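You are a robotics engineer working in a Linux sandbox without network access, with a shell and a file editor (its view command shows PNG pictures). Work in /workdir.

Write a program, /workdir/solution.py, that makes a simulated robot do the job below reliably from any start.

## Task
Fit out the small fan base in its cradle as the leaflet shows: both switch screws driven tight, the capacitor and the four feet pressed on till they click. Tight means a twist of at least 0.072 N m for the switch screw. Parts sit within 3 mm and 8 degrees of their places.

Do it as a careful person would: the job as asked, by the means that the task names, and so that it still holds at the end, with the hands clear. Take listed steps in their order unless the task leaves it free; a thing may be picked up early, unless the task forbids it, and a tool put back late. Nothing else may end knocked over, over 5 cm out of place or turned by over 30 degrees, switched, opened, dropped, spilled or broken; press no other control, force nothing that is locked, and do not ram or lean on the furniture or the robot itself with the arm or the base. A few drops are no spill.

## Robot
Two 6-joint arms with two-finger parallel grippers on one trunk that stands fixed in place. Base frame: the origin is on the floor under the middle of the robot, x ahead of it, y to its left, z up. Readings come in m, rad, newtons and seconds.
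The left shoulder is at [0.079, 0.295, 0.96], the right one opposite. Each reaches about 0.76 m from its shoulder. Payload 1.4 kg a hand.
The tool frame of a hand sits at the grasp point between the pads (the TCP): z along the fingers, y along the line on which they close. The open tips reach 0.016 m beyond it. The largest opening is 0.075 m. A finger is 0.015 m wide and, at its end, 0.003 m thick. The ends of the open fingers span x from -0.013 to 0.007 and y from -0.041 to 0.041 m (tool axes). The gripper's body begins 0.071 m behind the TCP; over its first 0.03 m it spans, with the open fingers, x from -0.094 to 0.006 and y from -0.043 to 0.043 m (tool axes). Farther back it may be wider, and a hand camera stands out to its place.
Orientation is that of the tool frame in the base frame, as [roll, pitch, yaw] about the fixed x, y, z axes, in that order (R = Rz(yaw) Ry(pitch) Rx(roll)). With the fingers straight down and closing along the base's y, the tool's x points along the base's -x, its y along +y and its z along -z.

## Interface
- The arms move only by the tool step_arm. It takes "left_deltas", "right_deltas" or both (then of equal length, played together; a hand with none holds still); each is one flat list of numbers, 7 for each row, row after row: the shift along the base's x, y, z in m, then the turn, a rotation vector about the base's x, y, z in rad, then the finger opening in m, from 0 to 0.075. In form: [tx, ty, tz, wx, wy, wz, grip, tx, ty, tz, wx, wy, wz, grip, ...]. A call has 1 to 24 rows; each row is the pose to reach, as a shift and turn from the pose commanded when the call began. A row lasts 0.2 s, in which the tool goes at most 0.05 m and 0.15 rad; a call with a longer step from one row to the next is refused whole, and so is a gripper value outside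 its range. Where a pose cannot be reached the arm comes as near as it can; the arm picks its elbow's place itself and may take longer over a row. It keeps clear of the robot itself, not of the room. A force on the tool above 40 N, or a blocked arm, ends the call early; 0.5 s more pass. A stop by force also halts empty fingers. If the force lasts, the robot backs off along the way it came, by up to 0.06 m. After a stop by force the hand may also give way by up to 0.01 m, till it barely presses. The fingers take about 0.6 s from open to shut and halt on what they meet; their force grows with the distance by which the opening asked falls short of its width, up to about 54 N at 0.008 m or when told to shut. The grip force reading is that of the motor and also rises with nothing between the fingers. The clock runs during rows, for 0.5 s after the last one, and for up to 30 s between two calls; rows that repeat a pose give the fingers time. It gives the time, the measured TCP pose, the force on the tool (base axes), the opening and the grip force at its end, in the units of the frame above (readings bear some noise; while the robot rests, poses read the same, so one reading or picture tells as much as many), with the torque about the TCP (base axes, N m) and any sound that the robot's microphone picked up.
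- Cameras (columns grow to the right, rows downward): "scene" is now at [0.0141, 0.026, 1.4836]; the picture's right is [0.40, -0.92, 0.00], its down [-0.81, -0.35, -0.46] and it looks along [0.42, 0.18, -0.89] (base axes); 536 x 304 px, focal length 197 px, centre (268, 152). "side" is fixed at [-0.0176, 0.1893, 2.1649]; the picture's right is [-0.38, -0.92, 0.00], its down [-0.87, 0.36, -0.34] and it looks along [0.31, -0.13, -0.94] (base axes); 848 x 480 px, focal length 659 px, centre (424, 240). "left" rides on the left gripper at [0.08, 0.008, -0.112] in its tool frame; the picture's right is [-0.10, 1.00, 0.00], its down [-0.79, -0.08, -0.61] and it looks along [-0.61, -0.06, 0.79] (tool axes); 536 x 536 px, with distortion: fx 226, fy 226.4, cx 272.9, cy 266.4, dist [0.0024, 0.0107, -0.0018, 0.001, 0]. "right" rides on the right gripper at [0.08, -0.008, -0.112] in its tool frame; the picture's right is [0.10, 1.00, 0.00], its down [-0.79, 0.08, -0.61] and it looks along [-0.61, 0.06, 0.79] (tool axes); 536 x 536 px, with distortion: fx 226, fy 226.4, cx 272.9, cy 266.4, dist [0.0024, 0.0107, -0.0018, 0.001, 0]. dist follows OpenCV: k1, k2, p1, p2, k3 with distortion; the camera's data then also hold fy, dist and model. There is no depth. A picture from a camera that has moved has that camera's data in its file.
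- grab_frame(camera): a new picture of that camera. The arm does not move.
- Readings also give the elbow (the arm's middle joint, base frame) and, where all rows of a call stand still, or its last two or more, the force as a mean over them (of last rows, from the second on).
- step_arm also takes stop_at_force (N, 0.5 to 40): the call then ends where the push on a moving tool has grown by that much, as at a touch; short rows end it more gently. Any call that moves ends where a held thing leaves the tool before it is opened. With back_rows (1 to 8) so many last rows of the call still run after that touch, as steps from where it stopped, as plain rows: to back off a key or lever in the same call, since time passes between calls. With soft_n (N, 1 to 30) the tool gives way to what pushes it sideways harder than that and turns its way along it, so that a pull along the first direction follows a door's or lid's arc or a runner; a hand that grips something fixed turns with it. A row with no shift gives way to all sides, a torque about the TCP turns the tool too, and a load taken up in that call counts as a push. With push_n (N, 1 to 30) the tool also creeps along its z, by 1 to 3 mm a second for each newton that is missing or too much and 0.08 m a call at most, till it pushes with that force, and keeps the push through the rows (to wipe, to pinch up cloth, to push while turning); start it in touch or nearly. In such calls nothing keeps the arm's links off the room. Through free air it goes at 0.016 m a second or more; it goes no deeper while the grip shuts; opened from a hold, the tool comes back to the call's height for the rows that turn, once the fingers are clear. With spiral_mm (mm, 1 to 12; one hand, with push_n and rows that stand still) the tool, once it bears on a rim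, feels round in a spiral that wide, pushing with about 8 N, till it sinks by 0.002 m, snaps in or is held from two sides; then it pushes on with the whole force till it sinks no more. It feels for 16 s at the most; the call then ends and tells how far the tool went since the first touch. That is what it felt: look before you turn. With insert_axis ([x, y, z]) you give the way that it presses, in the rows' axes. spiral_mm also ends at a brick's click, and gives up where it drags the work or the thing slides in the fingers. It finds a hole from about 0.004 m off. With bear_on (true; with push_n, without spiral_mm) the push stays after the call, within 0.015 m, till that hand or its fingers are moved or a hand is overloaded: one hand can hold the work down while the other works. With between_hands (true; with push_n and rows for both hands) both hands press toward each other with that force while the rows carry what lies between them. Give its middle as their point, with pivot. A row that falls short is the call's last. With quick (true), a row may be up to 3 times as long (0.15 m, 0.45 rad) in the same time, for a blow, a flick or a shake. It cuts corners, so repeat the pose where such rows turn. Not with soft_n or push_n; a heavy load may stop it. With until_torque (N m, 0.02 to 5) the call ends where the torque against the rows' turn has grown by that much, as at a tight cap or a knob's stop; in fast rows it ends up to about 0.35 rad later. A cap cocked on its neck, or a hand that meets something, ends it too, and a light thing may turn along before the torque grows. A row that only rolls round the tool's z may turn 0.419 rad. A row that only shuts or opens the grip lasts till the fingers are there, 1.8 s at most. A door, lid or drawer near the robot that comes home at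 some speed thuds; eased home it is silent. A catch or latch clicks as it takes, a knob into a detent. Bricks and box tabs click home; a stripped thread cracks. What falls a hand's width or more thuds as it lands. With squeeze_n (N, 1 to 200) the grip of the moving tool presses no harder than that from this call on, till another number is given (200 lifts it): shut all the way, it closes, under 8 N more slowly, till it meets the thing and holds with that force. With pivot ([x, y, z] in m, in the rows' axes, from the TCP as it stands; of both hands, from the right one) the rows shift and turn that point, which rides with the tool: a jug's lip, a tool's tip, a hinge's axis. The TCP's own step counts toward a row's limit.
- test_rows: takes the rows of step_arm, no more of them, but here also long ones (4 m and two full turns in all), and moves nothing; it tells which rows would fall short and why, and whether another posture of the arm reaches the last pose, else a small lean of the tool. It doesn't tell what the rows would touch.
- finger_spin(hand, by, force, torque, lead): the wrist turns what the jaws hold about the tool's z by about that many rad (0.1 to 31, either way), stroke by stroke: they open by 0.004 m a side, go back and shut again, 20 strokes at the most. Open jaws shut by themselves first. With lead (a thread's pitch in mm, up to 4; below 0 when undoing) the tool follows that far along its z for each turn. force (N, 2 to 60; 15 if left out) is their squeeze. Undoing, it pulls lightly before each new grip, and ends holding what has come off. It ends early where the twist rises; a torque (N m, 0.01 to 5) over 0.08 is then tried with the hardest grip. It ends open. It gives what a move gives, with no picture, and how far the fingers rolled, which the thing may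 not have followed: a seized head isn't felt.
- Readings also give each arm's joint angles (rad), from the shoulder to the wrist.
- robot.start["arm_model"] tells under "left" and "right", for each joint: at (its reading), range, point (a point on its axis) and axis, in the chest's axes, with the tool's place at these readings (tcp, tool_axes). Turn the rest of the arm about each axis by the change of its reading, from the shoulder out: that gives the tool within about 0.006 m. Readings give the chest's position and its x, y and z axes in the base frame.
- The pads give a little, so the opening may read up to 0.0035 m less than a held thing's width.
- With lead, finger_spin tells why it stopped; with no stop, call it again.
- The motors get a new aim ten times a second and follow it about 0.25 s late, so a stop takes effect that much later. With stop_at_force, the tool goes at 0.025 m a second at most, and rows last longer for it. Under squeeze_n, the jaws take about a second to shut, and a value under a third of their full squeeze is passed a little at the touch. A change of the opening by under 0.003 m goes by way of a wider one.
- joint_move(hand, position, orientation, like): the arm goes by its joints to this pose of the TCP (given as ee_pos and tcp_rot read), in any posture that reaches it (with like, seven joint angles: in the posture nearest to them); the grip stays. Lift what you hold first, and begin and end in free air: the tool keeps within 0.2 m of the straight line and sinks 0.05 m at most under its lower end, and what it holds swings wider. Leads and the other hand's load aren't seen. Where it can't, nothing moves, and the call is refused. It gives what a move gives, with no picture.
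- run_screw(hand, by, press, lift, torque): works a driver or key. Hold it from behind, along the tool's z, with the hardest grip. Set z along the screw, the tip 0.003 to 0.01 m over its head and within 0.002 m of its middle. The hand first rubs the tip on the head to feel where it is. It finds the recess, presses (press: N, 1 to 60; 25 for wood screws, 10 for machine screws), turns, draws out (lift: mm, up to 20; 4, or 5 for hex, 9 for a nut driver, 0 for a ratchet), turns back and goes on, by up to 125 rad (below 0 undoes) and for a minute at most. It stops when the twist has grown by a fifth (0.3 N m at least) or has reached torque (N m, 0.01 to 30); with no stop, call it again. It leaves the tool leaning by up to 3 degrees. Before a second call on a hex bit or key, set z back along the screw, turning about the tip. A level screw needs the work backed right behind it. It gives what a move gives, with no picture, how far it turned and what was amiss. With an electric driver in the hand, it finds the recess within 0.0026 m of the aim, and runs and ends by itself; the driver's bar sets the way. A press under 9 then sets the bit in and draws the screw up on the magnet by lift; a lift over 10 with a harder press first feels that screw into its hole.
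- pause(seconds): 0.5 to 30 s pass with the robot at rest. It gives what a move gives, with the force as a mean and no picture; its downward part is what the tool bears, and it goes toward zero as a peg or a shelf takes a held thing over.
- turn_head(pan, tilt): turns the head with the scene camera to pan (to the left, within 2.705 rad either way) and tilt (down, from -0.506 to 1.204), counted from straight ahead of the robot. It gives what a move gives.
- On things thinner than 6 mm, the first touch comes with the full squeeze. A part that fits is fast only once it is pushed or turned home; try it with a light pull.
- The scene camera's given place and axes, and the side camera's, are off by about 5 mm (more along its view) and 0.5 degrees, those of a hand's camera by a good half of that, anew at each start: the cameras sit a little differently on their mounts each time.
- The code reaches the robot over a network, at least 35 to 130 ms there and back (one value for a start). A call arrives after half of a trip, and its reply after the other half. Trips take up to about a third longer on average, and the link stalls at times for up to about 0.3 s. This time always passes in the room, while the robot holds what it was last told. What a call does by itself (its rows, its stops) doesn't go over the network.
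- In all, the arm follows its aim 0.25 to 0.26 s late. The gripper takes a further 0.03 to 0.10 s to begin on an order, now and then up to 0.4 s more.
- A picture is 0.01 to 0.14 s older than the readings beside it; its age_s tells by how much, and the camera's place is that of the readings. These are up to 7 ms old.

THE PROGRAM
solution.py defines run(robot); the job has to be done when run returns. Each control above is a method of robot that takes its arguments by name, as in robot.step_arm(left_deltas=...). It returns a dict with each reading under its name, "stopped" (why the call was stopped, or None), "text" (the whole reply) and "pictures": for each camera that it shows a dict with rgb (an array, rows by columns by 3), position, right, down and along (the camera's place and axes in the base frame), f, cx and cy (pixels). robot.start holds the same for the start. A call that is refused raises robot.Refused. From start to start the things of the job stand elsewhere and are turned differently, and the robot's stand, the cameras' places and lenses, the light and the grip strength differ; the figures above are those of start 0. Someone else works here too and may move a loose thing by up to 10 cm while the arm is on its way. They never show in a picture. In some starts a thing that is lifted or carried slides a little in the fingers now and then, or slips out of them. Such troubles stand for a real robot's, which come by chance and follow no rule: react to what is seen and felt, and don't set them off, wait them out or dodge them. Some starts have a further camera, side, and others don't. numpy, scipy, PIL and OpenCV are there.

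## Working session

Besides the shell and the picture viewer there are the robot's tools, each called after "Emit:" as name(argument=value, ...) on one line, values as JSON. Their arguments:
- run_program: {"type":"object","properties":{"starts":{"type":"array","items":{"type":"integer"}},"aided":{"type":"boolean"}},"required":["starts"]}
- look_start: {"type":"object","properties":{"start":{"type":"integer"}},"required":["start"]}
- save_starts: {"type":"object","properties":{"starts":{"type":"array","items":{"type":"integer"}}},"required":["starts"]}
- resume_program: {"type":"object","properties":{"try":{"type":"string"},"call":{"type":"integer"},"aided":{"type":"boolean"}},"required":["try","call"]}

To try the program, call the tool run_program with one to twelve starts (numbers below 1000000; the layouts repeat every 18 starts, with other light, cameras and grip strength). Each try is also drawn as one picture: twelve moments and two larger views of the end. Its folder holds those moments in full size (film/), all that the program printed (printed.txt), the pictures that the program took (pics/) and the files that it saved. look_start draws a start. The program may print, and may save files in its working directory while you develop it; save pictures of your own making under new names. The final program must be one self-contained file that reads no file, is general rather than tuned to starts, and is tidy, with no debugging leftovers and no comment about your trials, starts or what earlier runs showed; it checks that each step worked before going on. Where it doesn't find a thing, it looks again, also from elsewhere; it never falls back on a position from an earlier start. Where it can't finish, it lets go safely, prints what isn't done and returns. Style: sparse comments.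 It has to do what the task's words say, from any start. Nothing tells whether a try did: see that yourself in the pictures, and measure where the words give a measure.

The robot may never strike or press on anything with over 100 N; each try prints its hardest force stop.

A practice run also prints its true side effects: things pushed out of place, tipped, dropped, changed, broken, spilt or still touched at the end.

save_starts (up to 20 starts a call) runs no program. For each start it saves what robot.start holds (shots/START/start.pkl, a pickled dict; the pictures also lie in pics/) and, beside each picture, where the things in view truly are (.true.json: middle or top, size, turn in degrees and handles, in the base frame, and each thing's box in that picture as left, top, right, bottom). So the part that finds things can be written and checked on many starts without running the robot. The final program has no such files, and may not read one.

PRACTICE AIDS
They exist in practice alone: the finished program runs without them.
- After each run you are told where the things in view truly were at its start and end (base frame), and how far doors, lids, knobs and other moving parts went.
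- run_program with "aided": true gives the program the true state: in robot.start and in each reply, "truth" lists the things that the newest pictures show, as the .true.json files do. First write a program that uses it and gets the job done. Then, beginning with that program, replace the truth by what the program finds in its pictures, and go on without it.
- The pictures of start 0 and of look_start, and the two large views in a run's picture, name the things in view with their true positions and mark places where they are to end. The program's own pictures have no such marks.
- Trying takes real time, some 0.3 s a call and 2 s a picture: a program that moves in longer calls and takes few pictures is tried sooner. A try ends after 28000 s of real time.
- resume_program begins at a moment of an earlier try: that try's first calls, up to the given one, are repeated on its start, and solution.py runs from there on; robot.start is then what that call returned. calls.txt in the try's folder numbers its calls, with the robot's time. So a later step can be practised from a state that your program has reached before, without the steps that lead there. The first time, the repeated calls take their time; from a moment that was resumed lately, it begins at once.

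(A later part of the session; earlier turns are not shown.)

```bash
cd /workdir && cat src/find.py
```

```text
# ---------------------------------------------------------------- finding the parts

COMPASS = np.array([[math.cos(a), math.sin(a)] for a in np.arange(16) * math.pi / 8])
FAMILY = {GREY: (GREY, BENCH), RED: (RED,), YELLOW: (YELLOW,), BLUE: (BLUE,), GREEN: (GREEN, MAT), WOOD: (WOOD,)}
BENCH_TOP = np.array([(x, y, 0) for x in np.arange(-0.18, 0.14, 0.008) for y in np.arange(-0.32, 0.32, 0.008)])
USUALLY_AT = {'plate': (0, 0.3, 0), 'driver': (0.1, -0.3, 0)}


def paint(view, mask, shape, T, value=1):
    M = inv(view.T) @ T
    for corners in shape.corners:
        X = apply(M, corners)
        if (X[:, 2] > 0.005).sum() > 2:
            uv = view.pixels(X[X[:, 2] > 0.005])
            cv2.fillConvexPoly(mask, cv2.convexHull(np.round(uv * 8).astype(np.int32)), value, shift=3)
    return mask


def grown(mask, by):
    return cv2.dilate(mask.astype(np.uint8), cv2.getStructuringElement(cv2.MORPH_ELLIPSE, (2 * by + 1,) * 2)) > 0


def sort_colours(bench, view):
    """Gives the view a colour name for each pixel, its shade against the bench, and a mask of what stands out."""
    top = apply(bench.base, BENCH_TOP)
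    top = top[view.inside(view.project(top)) & (apply(inv(view.T), top)[:, 2] > 0.02)]
    L = np.log(view.img + 6)
    hue = np.stack([L[..., 0] - L[..., 1], L[..., 2] - L[..., 1]], -1)
    arm, (x, y) = view.arm, np.round(view.project(top[~view.hidden(top)])).astype(int).T
    bare = hue[y, x][(L[y, x, 1] > 3.8) & (np.linalg.norm(hue[y, x] - arm.tint, axis=1) < arm.tint_doubt)]
    if len(bare) > 60:
        arm.tint, arm.tint_doubt = np.median(bare, 0), 0.1
    tint = arm.tint
    view.colour = np.array([cdist(row - tint, HUES, 'sqeuclidean').argmin(1) for row in hue], np.uint8)
    light, plain = L[::4, ::4, 1], (view.colour[::4, ::4] == BENCH) & (L[::4, ::4, 1] > 3.6)
    weight = plain
    for _ in range(2):
        share = cv2.GaussianBlur(weight.astype(np.float32), (0, 0), 7)
        level = (cv2.GaussianBlur(light * weight, (0, 0), 7) + 5e-3) / (share + 1e-3)
        weight = plain & (abs(light - level) < 0.2)
    view.shade = (L[..., 1] - cv2.resize(level, L.shape[1::-1])).astype(np.float16)
    view.odd = (view.colour != BENCH) | (view.shade < -0.6) | (view.shade > 0.22)


class Blob:
    def __init__(self, view, pixels, unsure):
        reach = pixels @ COMPASS.T
        ends = pixels[reach.argmax(0)]
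        self.reach, self.middle = reach.max(0) + 0.4, pixels.mean(0)
        self.sure = ~unsure[ends[:, 1], ends[:, 0]]
        self.shade = float(np.median(view.shade[pixels[:, 1], pixels[:, 0]]))


def blobs(view, colour, hidden):
    mask = view.odd & np.isin(view.colour, FAMILY[colour]) & ~hidden
    others = view.odd & ~mask & ~hidden & (cv2.erode(view.odd.astype(np.uint8), np.ones((5, 5))) > 0)
    strong = np.isin(view.colour, (RED, YELLOW, BLUE, TEAL, GREEN, WOOD)) & others
    strong = cv2.morphologyEx(strong.astype(np.uint8), cv2.MORPH_OPEN, np.ones((4, 4)))
    if colour == GREY:
        mask &= ~grown(strong & (view.colour != WOOD), 2)
    unsure = grown(hidden, 2) | (grown(strong, 3) if colour == GREY else False) | (grown(others, 2) if colour == WOOD else False)
    unsure[:3], unsure[-3:], unsure[:, :3], unsure[:, -3:] = True, True, True, True
    solid = cv2.morphologyEx(mask.astype(np.uint8), cv2.MORPH_CLOSE, np.ones((3, 3)))
    if colour != GREY:
        solid = cv2.morphologyEx(solid, cv2.MORPH_OPEN, np.ones((3, 3)))
    count, names, stats, _ = cv2.connectedComponentsWithStats(solid)
    for k in np.nonzero(stats[1:, 4] > 14)[0] + 1:
        x, y, w, h = stats[k, :4]
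        yield Blob(view, np.argwhere(names[y:y + h, x:x + w] == k)[:, ::-1] + (x, y), unsure)


def guesses(view, blob, kind, floor):
    """Ways the part could lie to cover the blob, as (misfit, rest, pose), the best first."""
    out = []
    if blob.sure.sum() < 9:
        return out
    for index, rest in enumerate(kind.rests):
        upright = abs(rest[2, 2]) > 0.99
        yaws = np.arange(0, 2 * math.pi / (len(kind.turns) if upright else 1) - 1e-6, math.pi / 12)
        turned_ = np.array([flat(0, 0, floor, a) @ rest for a in yaws])
        pts = kind.blob @ turned_[:, :3, :3].transpose(0, 2, 1) + turned_[:, None, :3, 3]
        level = (pts[0, :, 2].max() + pts[0, :, 2].min()) / 2
        middle, weight = np.tile(blob.middle, (len(yaws), 1)), blob.sure + 0.02
        solver = np.linalg.pinv(COMPASS * weight[:, None]) * weight
        for turn in range(3):
            at = view.on_level(middle, level) * (1, 1, 0)
            uv = view.project((pts + at[:, None]).reshape(-1, 3)).reshape(len(yaws), -1, 2)
            reach = (uv @ COMPASS.T).max(1)
            step = (blob.reach - reach) @ solver.T
            left = blob.reach - reach - step @ COMPASS.T
            left -= np.clip(np.average(left, 1, weight), -0.5, 0.5 if kind.colour == GREY else 1.2)[:, None]
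            size = (reach[:, :8] + reach[:, 8:]).mean(1)
            misfit = np.sqrt(np.mean(np.where(blob.sure, left, np.maximum(left, 0)) ** 2, 1) * 16 / blob.sure.sum()) / (size + 10)
            middle = middle + step
            if misfit.min() > 0.2:
                break
        at = view.on_level(middle, level) * (1, 1, 0)
        dips = np.nonzero((misfit <= np.roll(misfit, 1)) & (misfit <= np.roll(misfit, -1)) & (misfit < 0.085))[0]
        out += [(misfit[k], index, shifted(turned_[k], at[k])) for k in dips]
    return sorted(out, key=lambda g: g[0] + 0.012 * (g[1] > 0))


def lying(kind, T, slack=0.004, spin=0.2, sink=0.0):
    """The stiffness of a pose on the bench, for fit_edges."""
    R = np.kron(np.eye(2), T[:3, :3])
    height, lean = kind.give
    stiff = R.T @ np.diag(1 / np.square([slack, slack, max(height * MM, sink), lean, lean, spin])) @ R
    stiff[5, 5] += 1e6 * kind.round
    return stiff


@functools.lru_cache(None)
def screw_facets():
    """Small patches of the screw's surface: their places, and their normals scaled by their areas."""
    line, ring = np.array([(0, 0), *SCREW_PROFILE, (16, 0)]) * (MM, MM / 2), np.c_[disc(2, n=40), np.zeros(40)]
    pts, normals = [], []
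    for a, b in zip(line, line[1:]):
        n = math.ceil(math.dist(a, b) / 0.0005)
        for z, r in a + np.outer(np.arange(n) + 0.5, b - a) / n:
            pts.append(ring * r + EZ * z)
            normals.append((ring * (b - a)[0] - EZ * (b - a)[1]) / n * r * math.pi / 20)
    return np.vstack(pts), np.vstack(normals)


class Glint:
    """A screw mirrors its ground, except on the faces that mirror the room: these show as a greyer patch round the place."""

    def __init__(self, view, at, within):
        self.view, self.scale = view, view.f[0] / max(0.05, apply(inv(view.T), at)[2])
        self.size = 2 * int((within + 0.011) * self.scale) + 1
        self.corner = np.round(view.project(at)[0]) - self.size // 2
        uv = np.indices((self.size,) * 2)[::-1].transpose(1, 2, 0) + self.corner
        L, ground = np.log(view.colours(uv) + 6), HUES[TEAL if at[2] > TABLE + 0.035 else BENCH]
        hue, way = L[..., ::2] - L[..., 1:2] - view.arm.tint - ground, HUES[GREY] - ground
        grey = hue @ way / (way @ way)
        grey -= np.median(grey[abs(grey) < 0.6]) if (abs(grey) < 0.6).any() else 0
        width = int(0.013 * self.scale) | 1
        large = cv2.morphologyEx((grey > 0.45).astype(np.uint8), cv2.MORPH_OPEN, cv2.getStructuringElement(cv2.MORPH_ELLIPSE, (width, width)))
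        hands = paint(view, np.zeros(view.rgb.shape[:2], np.uint8), *view.hiders[0][:2])
        unknown = grown(large, 1) | grown(cv2.remap(hands, *np.float32(uv.transpose(2, 0, 1)), cv2.INTER_NEAREST), 2) | (abs(hue @ unit(way[::-1] * (1, -1))) > 0.3)
        uv = uv.reshape(-1, 2)
        unknown |= (view.hidden(view.on_level(uv, at[2])) | ~view.inside(uv)).reshape(grey.shape)
        self.known = np.float32(~unknown)
        self.field = np.float32(np.clip(grey / 0.65, 0, 1) - 0.45) * self.known

    def template(self, T):
        eye, (pts, normals) = apply(inv(T), self.view.T[:3, 3]), screw_facets()
        ray = unit(KINDS['screw'].middle - eye)
        facing = -normals @ ray
        ok = facing > 0
        ok[ok] = ~SCREW.blocks(pts[ok], eye, -0.0003)
        rise = (ray + 2 * normals * (facing / np.sum(normals ** 2, 1))[:, None]) @ T[2, :3]
        shine = np.maximum(np.clip(0.5 + 2 * rise, 0, 1), 0.6 * (pts[:, 2] < 0.0118))
        uv, half = self.view.project(apply(T, np.vstack([KINDS['screw'].middle, pts[ok]]))), int(0.011 * self.scale)
        picture = np.histogram2d(*(uv[1:] - uv[0]).T[::-1], [np.arange(-half - 0.5, half + 1)] * 2, weights=(shine * facing)[ok])[0]
        return cv2.GaussianBlur(np.float32(picture * self.scale ** 2), (0, 0), 0.7), uv[0] - self.corner

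    def match(self, T, doubt):
        """Slide the screw over the patch; doubt: how far it may be from T along x, y and z. The share tells how well it is filled."""
        template, centre = self.template(T)
        at = apply(T, KINDS['screw'].middle)
        J = (self.view.project(at + np.eye(3) * MM) - self.view.project(at)).T / MM * doubt
        moves = (np.indices(self.field.shape)[::-1].transpose(1, 2, 0) - centre) @ np.linalg.pinv(J).T
        match = cv2.filter2D(self.field, -1, template, borderType=cv2.BORDER_CONSTANT) / (0.001 * self.scale) ** 2
        score = match - 0.6 * np.sum(moves ** 2, 2)
        best = np.unravel_index(score.argmax(), score.shape)
        weight = np.exp((score - score[best]) / 0.7)
        area = cv2.filter2D(self.known, -1, template, borderType=cv2.BORDER_CONSTANT)[best] / (0.001 * self.scale) ** 2
        return Fit(shifted(T, np.average(moves, (0, 1), weight[..., None] * np.ones(3)) * doubt), None, 0.2 + 2 * match[best] / (area + 3), area, score[best])


def screw_ways(views, at):
    """The ways a screw near the point may lie, as (score, rest, pose), by the closest pictures together; the best first."""
    views = [v for v in views if v.inside(v.project(at))[0] and apply(inv(v.T), at)[2] > 0.05 and not v.hidden(at[None])[0]] or views
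    first, *others = [Glint(view, at, 0.012) for view in sorted(views, key=lambda v: math.dist(v.T[:3, 3], at))[:4]]
    floor, ways = TABLE + FLOOR * MM * (at[2] > TABLE + 0.035), []
    for rest, yaw in [(0, 0), (2, 0)] + [(1, k * math.pi / 12) for k in range(24)]:
        fit = first.match(flat(at[0], at[1], floor, yaw) @ KINDS['screw'].rests[rest], (0.004, 0.004, 0.0003))
        ways.append((fit.score + sum(glint.match(fit.T, 0.002).score for glint in others) - (0, 1.5, 7)[rest], rest, fit.T))
    return sorted(ways, key=lambda way: -way[0])


def lead(ways, T):
    """By how much the ways in which the screw points as at T are ahead of the others."""
    alike = np.array([way[2][:3, 2] @ T[:3, 2] > 0.8 for way in ways])
    scores = np.array([way[0] for way in ways])
    return scores[alike].max(initial=-99) - scores[~alike].max()


class Sighting(Thing):
    def __init__(self, name, rest, fit, score, view):
        super().__init__(name, fit.T, rest)
        self.share, self.score, self.view, self.middle = fit.share, score, view, self.at
        self.weight = 1 / np.linalg.norm(self.middle - view.T[:3, 3]) ** 2

    def matches(self, other, within):
        return self.name == other.name and (self.rest == other.rest or self.name == 'screw') and math.dist(self.middle, other.middle) < within


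def sightings(view, names, hidden, where, floor=TABLE):
    """The parts of these names that the picture may show at places which pass the test where."""
    out = []
    for colour in {KINDS[name].colour for name in names}:
        for blob in blobs(view, colour, hidden):
            if view.rays(blob.middle)[0, 2] > -0.15 or not where(view.on_level(blob.middle, floor + 0.012)[0]):
                continue
            options = [(misfit + 0.012 * (rest > 0), name, rest, T) for name in names
                       if KINDS[name].colour == colour and KINDS[name].off_shade(blob.shade) < 0.35
                       for misfit, rest, T in guesses(view, blob, KINDS[name], floor)[:3]]
            options.sort(key=lambda o: o[0])
            for misfit, name, rest, T in options[:4]:
                if misfit < options[0][0] + 0.03:
                    kind = KINDS[name]
                    reaches = (8, 6, 4, 3, 2, 1.5) if kind.shape.ball[3] > 0.04 else (3, 2, 1.5, 1.5)
                    fit = fit_edges(kind.shape, T, [view], lying(kind, T), reaches)
                    score = fit.share - 7 * misfit - kind.off_shade(blob.shade) - 0.015 * (~blob.sure).sum()
                    out.append(Sighting(name, rest, fit, score, view))
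                    out[-1].dbg = (fit.share, misfit, blob.shade, blob.sure.sum())
    return out


def plate_sightings(view, base, hidden):
    """The plate is too large to show as a whole blob: its outline is slid over the picture as seen from above."""
    kind, step, size = KINDS['plate'], 0.004, (140, 270)
    pts = apply(base, np.indices((*size, 1)).reshape(3, -1).T * step + (-0.3, -0.54, 0.013))
    X = apply(inv(view.T), pts)
    uv = view.pixels(X)
    ok = view.inside(uv) & (X[:, 2] > 0.02) & (np.linalg.norm(X, axis=1) < 0.6)
    x, y = np.round(uv[ok]).astype(int).T
    field = np.zeros(len(pts), np.float32)
    field[ok] = np.where((view.colour[y, x] == GREY) & (view.shade[y, x] < -0.1), 1, -1) * ~hidden[y, x]
    if (field > 0).sum() < 800:
        return []
    cells, best = (np.indices((69, 69, 1)).reshape(3, -1).T - (34, 34, 0)) * step, (1.15, None)
    for yaw in np.radians(np.arange(0, 180, 6)):
        d = kind.shape.depth(cells @ rot(EZ * yaw) + EZ * 0.001)
        inner, ring = d < 0, (d > 0.002) & (d < 0.014)
        match = cv2.filter2D(field.reshape(size), -1, (inner / inner.sum() - ring / ring.sum()).reshape(69, 69), borderType=cv2.BORDER_CONSTANT)
        if match.max() > best[0]:
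            best = match.max(), flat(*(pts[match.argmax()] - EZ * 0.003), yaw_of(base) + yaw)
    if best[1] is None:
        return []
    fit = fit_edges(kind.shape, best[1], [view], lying(kind, best[1]), (8, 6, 5, 4, 3, 2, 1.5, 1.5))
    return [Sighting('plate', 0, fit, fit.share * best[0] / 1.7, view)]


def agree(seen, wanted, tipped):
    """Sort sightings into things, the best attested first. wanted: how many there are of each name; tipped: the odds of a block on its side."""
    wanted, found = dict(wanted), []
    seen = [s for s in seen if s.score > 0.2]
    while True:
        best = (0.0, None)
        for seed in seen:
            if wanted.get(seed.name, 0) > 0:
                near, votes = 0.006 + 0.1 * KINDS[seed.name].shape.ball[3], {}
                for s in seen:
                    if s.matches(seed, near):
                        votes[s.view] = max(votes.get(s.view, 0), (s.score - 0.2) ** 2 * s.weight * (1 if not s.rest else 0.75 if s.kind.round else tipped))
                merit = sum(votes.values()) + votes[seed.view] * seed.score
                best = (merit, seed) if merit > best[0] else best
        merit, seed = best
        if seed is None:
            return found
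        seed.merit = merit
        found.append(seed)
        wanted[seed.name] -= 1
        back, shape = inv(seed.T), KINDS[seed.name].shape
        seen = [s for s in seen if shape.depth(apply(back, [s.at]))[0] > 0.006 or {s.name, seed.name} == {'driver', 'tool block'}]


class Clutter:
    """The space taken by whatever else stands on the bench, carved out of the pictures."""
    STEP, LOW, CELLS = 0.005, np.array([-0.32, -0.56, 0.003]), (104, 200, 20)

    def __init__(self, base, views, things):
        self.back = inv(base)
        cells = (*self.CELLS[:2], 10)
        pts = apply(base, np.indices(cells).reshape(3, -1).T * self.STEP + self.LOW)
        empty, filled, low = np.zeros(len(pts), bool), np.zeros(len(pts), int), np.arange(len(pts))
        for view, known in views:
            X = apply(inv(view.T), pts[low])
            uv = view.pixels(X)
            ok = view.inside(uv) & (X[:, 2] > 0.02) & (np.linalg.norm(X, axis=1) < 0.5)
            x, y = np.round(uv[ok]).astype(int).T
            odd = cv2.morphologyEx((view.odd & (view.colour != MAT)).astype(np.uint8), cv2.MORPH_OPEN, np.ones((3, 3))) > 0
            empty[low[ok]] |= ~grown(odd | known, 2)[y, x]
            filled[low[ok]] += (odd & ~known)[y, x]
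            low = low[~empty[low]]
        solid = ndimage.binary_opening(((filled > 1) & ~empty).reshape(cells), np.ones((2, 2, 1)))
        floor = pts[::cells[2]]
        taken = solid.any(2)
        for plate in (t for t in things if t.name == 'plate'):
            taken |= (plate.shape.depth(apply(inv(plate.T), floor) * (1, 1, 0)) < 0.01).reshape(taken.shape)
        self.floor = ndimage.distance_transform_edt(~taken).astype(np.float32) * self.STEP
        # among the parts of the job, what is left over is shadow or lies flat
        own = ConvexHull(np.vstack([apply(base, CRADLE.hull)] + [apply(t.T, t.shape.hull) for t in things])[:, :2]).equations
        solid[((floor[:, :2] @ own[:, :2].T + own[:, 2]).max(1) < 0.02).reshape(taken.shape)] = False
        solid = np.pad(solid, ((0, 0), (0, 0), (0, self.CELLS[2] - cells[2])))
        solid[0, 0, 0] = True
        self.field = ndimage.distance_transform_edt(~solid).astype(np.float32) * self.STEP - 0.002

    def distance(self, pts):
        cell = (apply(self.back, pts) - self.LOW) / self.STEP
        return ndimage.map_coordinates(self.field, cell.T, order=1, mode='nearest') + np.maximum(cell[:, 2] - self.CELLS[2], 0) * self.STEP

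    def bare(self, pts):
        """How far round the points the bench top is bare."""
        return ndimage.map_coordinates(self.floor, ((apply(self.back, pts) - self.LOW) / self.STEP).T[:2], order=1, mode='nearest')


def screened(bench, view, wide=False, but=()):
    """The pixels in which the robot, the fixtures or the known things may stand."""
    if not hasattr(view, 'odd'):
        sort_colours(bench, view)
    hands, rest, leaflet = np.zeros((3,) + view.odd.shape, np.uint8)
    paint(view, hands, hand_shape(round(view.gap / MM)), view.tool)
    paint(view, hands, hand_shape(round(view.beside[1] / MM)), view.beside[0])
    if view.load is not None:
        paint(view, hands, view.arm.load.shape, view.load)
    for shape, T in bench.solids():
        if shape not in but:
            paint(view, leaflet if shape is LEAFLET else rest, shape, T)
    leaflet = grown(leaflet, 2) & ~np.isin(view.colour, (YELLOW, WOOD, BENCH))
    return grown(hands, 4) | leaflet | (grown(rest, 3) if wide else grown(rest & view.odd, 1))


def floor_sightings(bench, view, name):
    """What has fallen into the base stands out against its teal floor."""
    inner, blank = copy.copy(view), np.zeros((2,) + view.odd.shape, np.uint8)
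    inner.odd, inner.shade = view.colour != TEAL, np.full(view.odd.shape, KINDS[name].shade)
    inner.colour = np.select([~inner.odd, (view.colour == MAT) & (KINDS[name].colour == GREY)], [BENCH, GREY], view.colour.astype(int))
    hidden = screened(bench, inner, but=(BASE, CRADLE)) | grown(paint(view, blank[0], HOLES, bench.base), 1)
    hidden |= paint(view, blank[1], INSIDE, bench.base) == 0
    return sightings(inner, [name], hidden, lambda p: beyond_wall(apply(inv(bench.base), p)) < 0, TABLE + FLOOR * MM)


def study(bench, view, names):
    def on_bench(p):
        x, y, _ = apply(inv(bench.base), p)
        return -0.35 < x < 0.3 and -0.55 < y < 0.45 and np.linalg.norm(p - view.T[:3, 3]) < 0.55

    bench.dress(view)
    view.hiders += [(BASE, bench.base, 0), (CRADLE, bench.base, 0)]
    hidden, small = screened(bench, view), [name for name in names if name != 'plate']
    seen = sightings(view, small, hidden, on_bench)
    seen += plate_sightings(view, bench.base, hidden) if 'plate' in names else []
    seen += floor_sightings(bench, view, small[0]) if bench.things and small else []
    vars(view).pop('img', None)
    return seen


def glance(bench, target, distance, **how):
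    """A picture of the point by the nearer hand."""
    for arm in sorted(bench.arms, key=lambda a: np.linalg.norm(target - a.root)):
        bench.park(arm.partner)
        view = bench.look_at(arm, target, distance, **how)
        if view is not None:
            return view
    return None


def search(bench, wanted, views, near=None):
    """Find the wanted things: in the pictures at hand, by a closer look at what is in doubt, and by looking round."""
    seen = [s for view in views for s in study(bench, view, list(wanted))]
    spots = [(-0.16, y, 0) for y in (0, -0.25, 0.25)] + [(0.115, y, 0) for y in (0.05, -0.05, 0.15, -0.15, -0.3)] + [(0, 0.3, 0), (0, -0.3, 0)]
    spots, checked, tipped = list(apply(bench.base, spots)), [], 0.6 if bench.things else 0.15
    if near is not None:
        spots = [np.r_[near[:2] + 0.09 * d, TABLE] for d in [np.zeros(2), *COMPASS[2::4]]] + spots
    for _ in range(28):
        found = [s for s in agree(seen, wanted, tipped) if s.merit > 0.15]
        missing = [name for name in wanted if sum(s.name == name for s in found) < wanted[name] and 'block' not in name]
        if not bench.things and any(s.name == 'driver' and s.merit > 1 for s in found):
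            bench.sighted, bench.ceiling = [(s.shape, s.T) for s in found], TABLE + 0.045
        looks = [sum(math.dist(s.at, p) < 0.02 for p in checked) for s in found]
        odd = [s.rest > 0 and s.name != 'screw' for s in found]
        doubtful = [(s, n) for s, n, o in zip(found, looks, odd) if n < (s.merit < 12 and o) + (s.merit < 5 or o) and 'block' not in s.name]
        say('search', [(s.name, s.rest, round(float(s.merit), 1)) for s in found if s.merit < 9 or s.rest], 'missing', missing)
        if doubtful:
            s, n = doubtful[0]
            checked.append(s.at)
            view = glance(bench, s.at, 0.13 + 1.6 * s.shape.ball[3], show=s.skin, spin=1.1 if n else None)
        elif missing and spots:
            k = min(range(len(spots)), key=lambda k: np.linalg.norm(spots[k] - apply(bench.base, USUALLY_AT[missing[0]]))) \
                if missing[0] in USUALLY_AT and near is None else 0
            spot = spots.pop(k)
            spot = spot + EZ * (FLOOR * MM * (beyond_wall(apply(inv(bench.base), spot)) < 0) + 0.005)
            view = glance(bench, spot, 0.32 if 'plate' in missing else 0.22, show=spot + np.c_[COMPASS * 0.02, np.zeros(16)])
        else:
            break
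        if view is not None:
            views.append(view)
            new = study(bench, view, list(wanted))
            if doubtful and not view.hidden(s.at[None])[0] and not any(o.matches(s, 0.008 + 0.1 * s.shape.ball[3]) and o.score > 0.3 for o in new):
                for o in seen:
                    o.weight *= 0.01 if o.matches(s, 0.015) else 1
            seen += new
    found = agree(seen, wanted, tipped)
    for screw in (s for s in found if s.name == 'screw' and s.merit > 0.15):
        for spin in (1.2, -1.2, None):
            ways = screw_ways(views, screw.at)
            _, screw.rest, screw.T = ways[0]
            say('screw ways', screw.rest, 'score %.0f lead %.1f' % (ways[0][0], lead(ways, screw.T)), screw.T[:3, 2], tru('screw', screw.at))
            if spin is None or lead(ways, screw.T) > 6:
                break
            view = glance(bench, screw.at, 0.14, show=screw.skin, spin=spin, slant=0.6)
            views += [view] * (view is not None)
    return found


def recover(bench, thing, near, views=()):
    """Find a thing again that is not where it was."""
    thing.T = None
    found = search(bench, {thing.name: 1}, list(views), near)
    if not found or found[0].merit < 0.15:
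        raise Missing('the %s is not to be found' % thing.name)
    thing.T, thing.rest = found[0].T, found[0].rest


def survey(bench):
    """Calibrate both arms on the base, and find every part."""
    views = []
    for arm in bench.arms:
        bench.park(arm)
    bench.find_base()
    for arm in bench.arms:
        own = []
        for spin, tilt, grip in ((0, 0.2, OPEN), (1.3, 0.2, 0.05), (-1.3, 0.2, 0.03), (0, 0.7, OPEN)):
            arm.grip = grip
            own.append(bench.look_at(arm, apply(bench.base, (0, 0, 0.06)), 0.24, spin=spin, tilt=tilt))
        arm.grip = 0.02
        spots = [(-0.16, 0.22, 0.24), (-0.17, 0, 0.24), (0.12, 0.06, 0.24), (0.02, 0.28, 0.32), (0.12, -0.12, 0.24)] if arm.side > 0 else \
            [(-0.17, -0.12, 0.24), (-0.14, -0.32, 0.24), (0.11, -0.3, 0.28), (0.1, -0.14, 0.24)]
        own += [bench.look_at(arm, apply(bench.base, (x, y, 0)), distance) for x, y, distance in spots]
        own = [view for view in own if view is not None]
        arm.measure_mount(own)
        for view in own:
            vars(view).pop('img', None)
        views += own
        bench.park(arm)
    for _ in range(3):
        bench.rig.improve()
    bench.learning = False
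    for s in search(bench, {name: NUMBER.get(name, 1) for name in KINDS}, views):
        bench.things.append(Thing(s.name, s.T, s.rest))
    bench.clutter = Clutter(bench.base, [(view, screened(bench, view, True)) for view in views], bench.things)
    bench.sighted, bench.ceiling, bench.front = [], TABLE, min(apply(inv(bench.base), t.at)[0] for t in bench.things)
```

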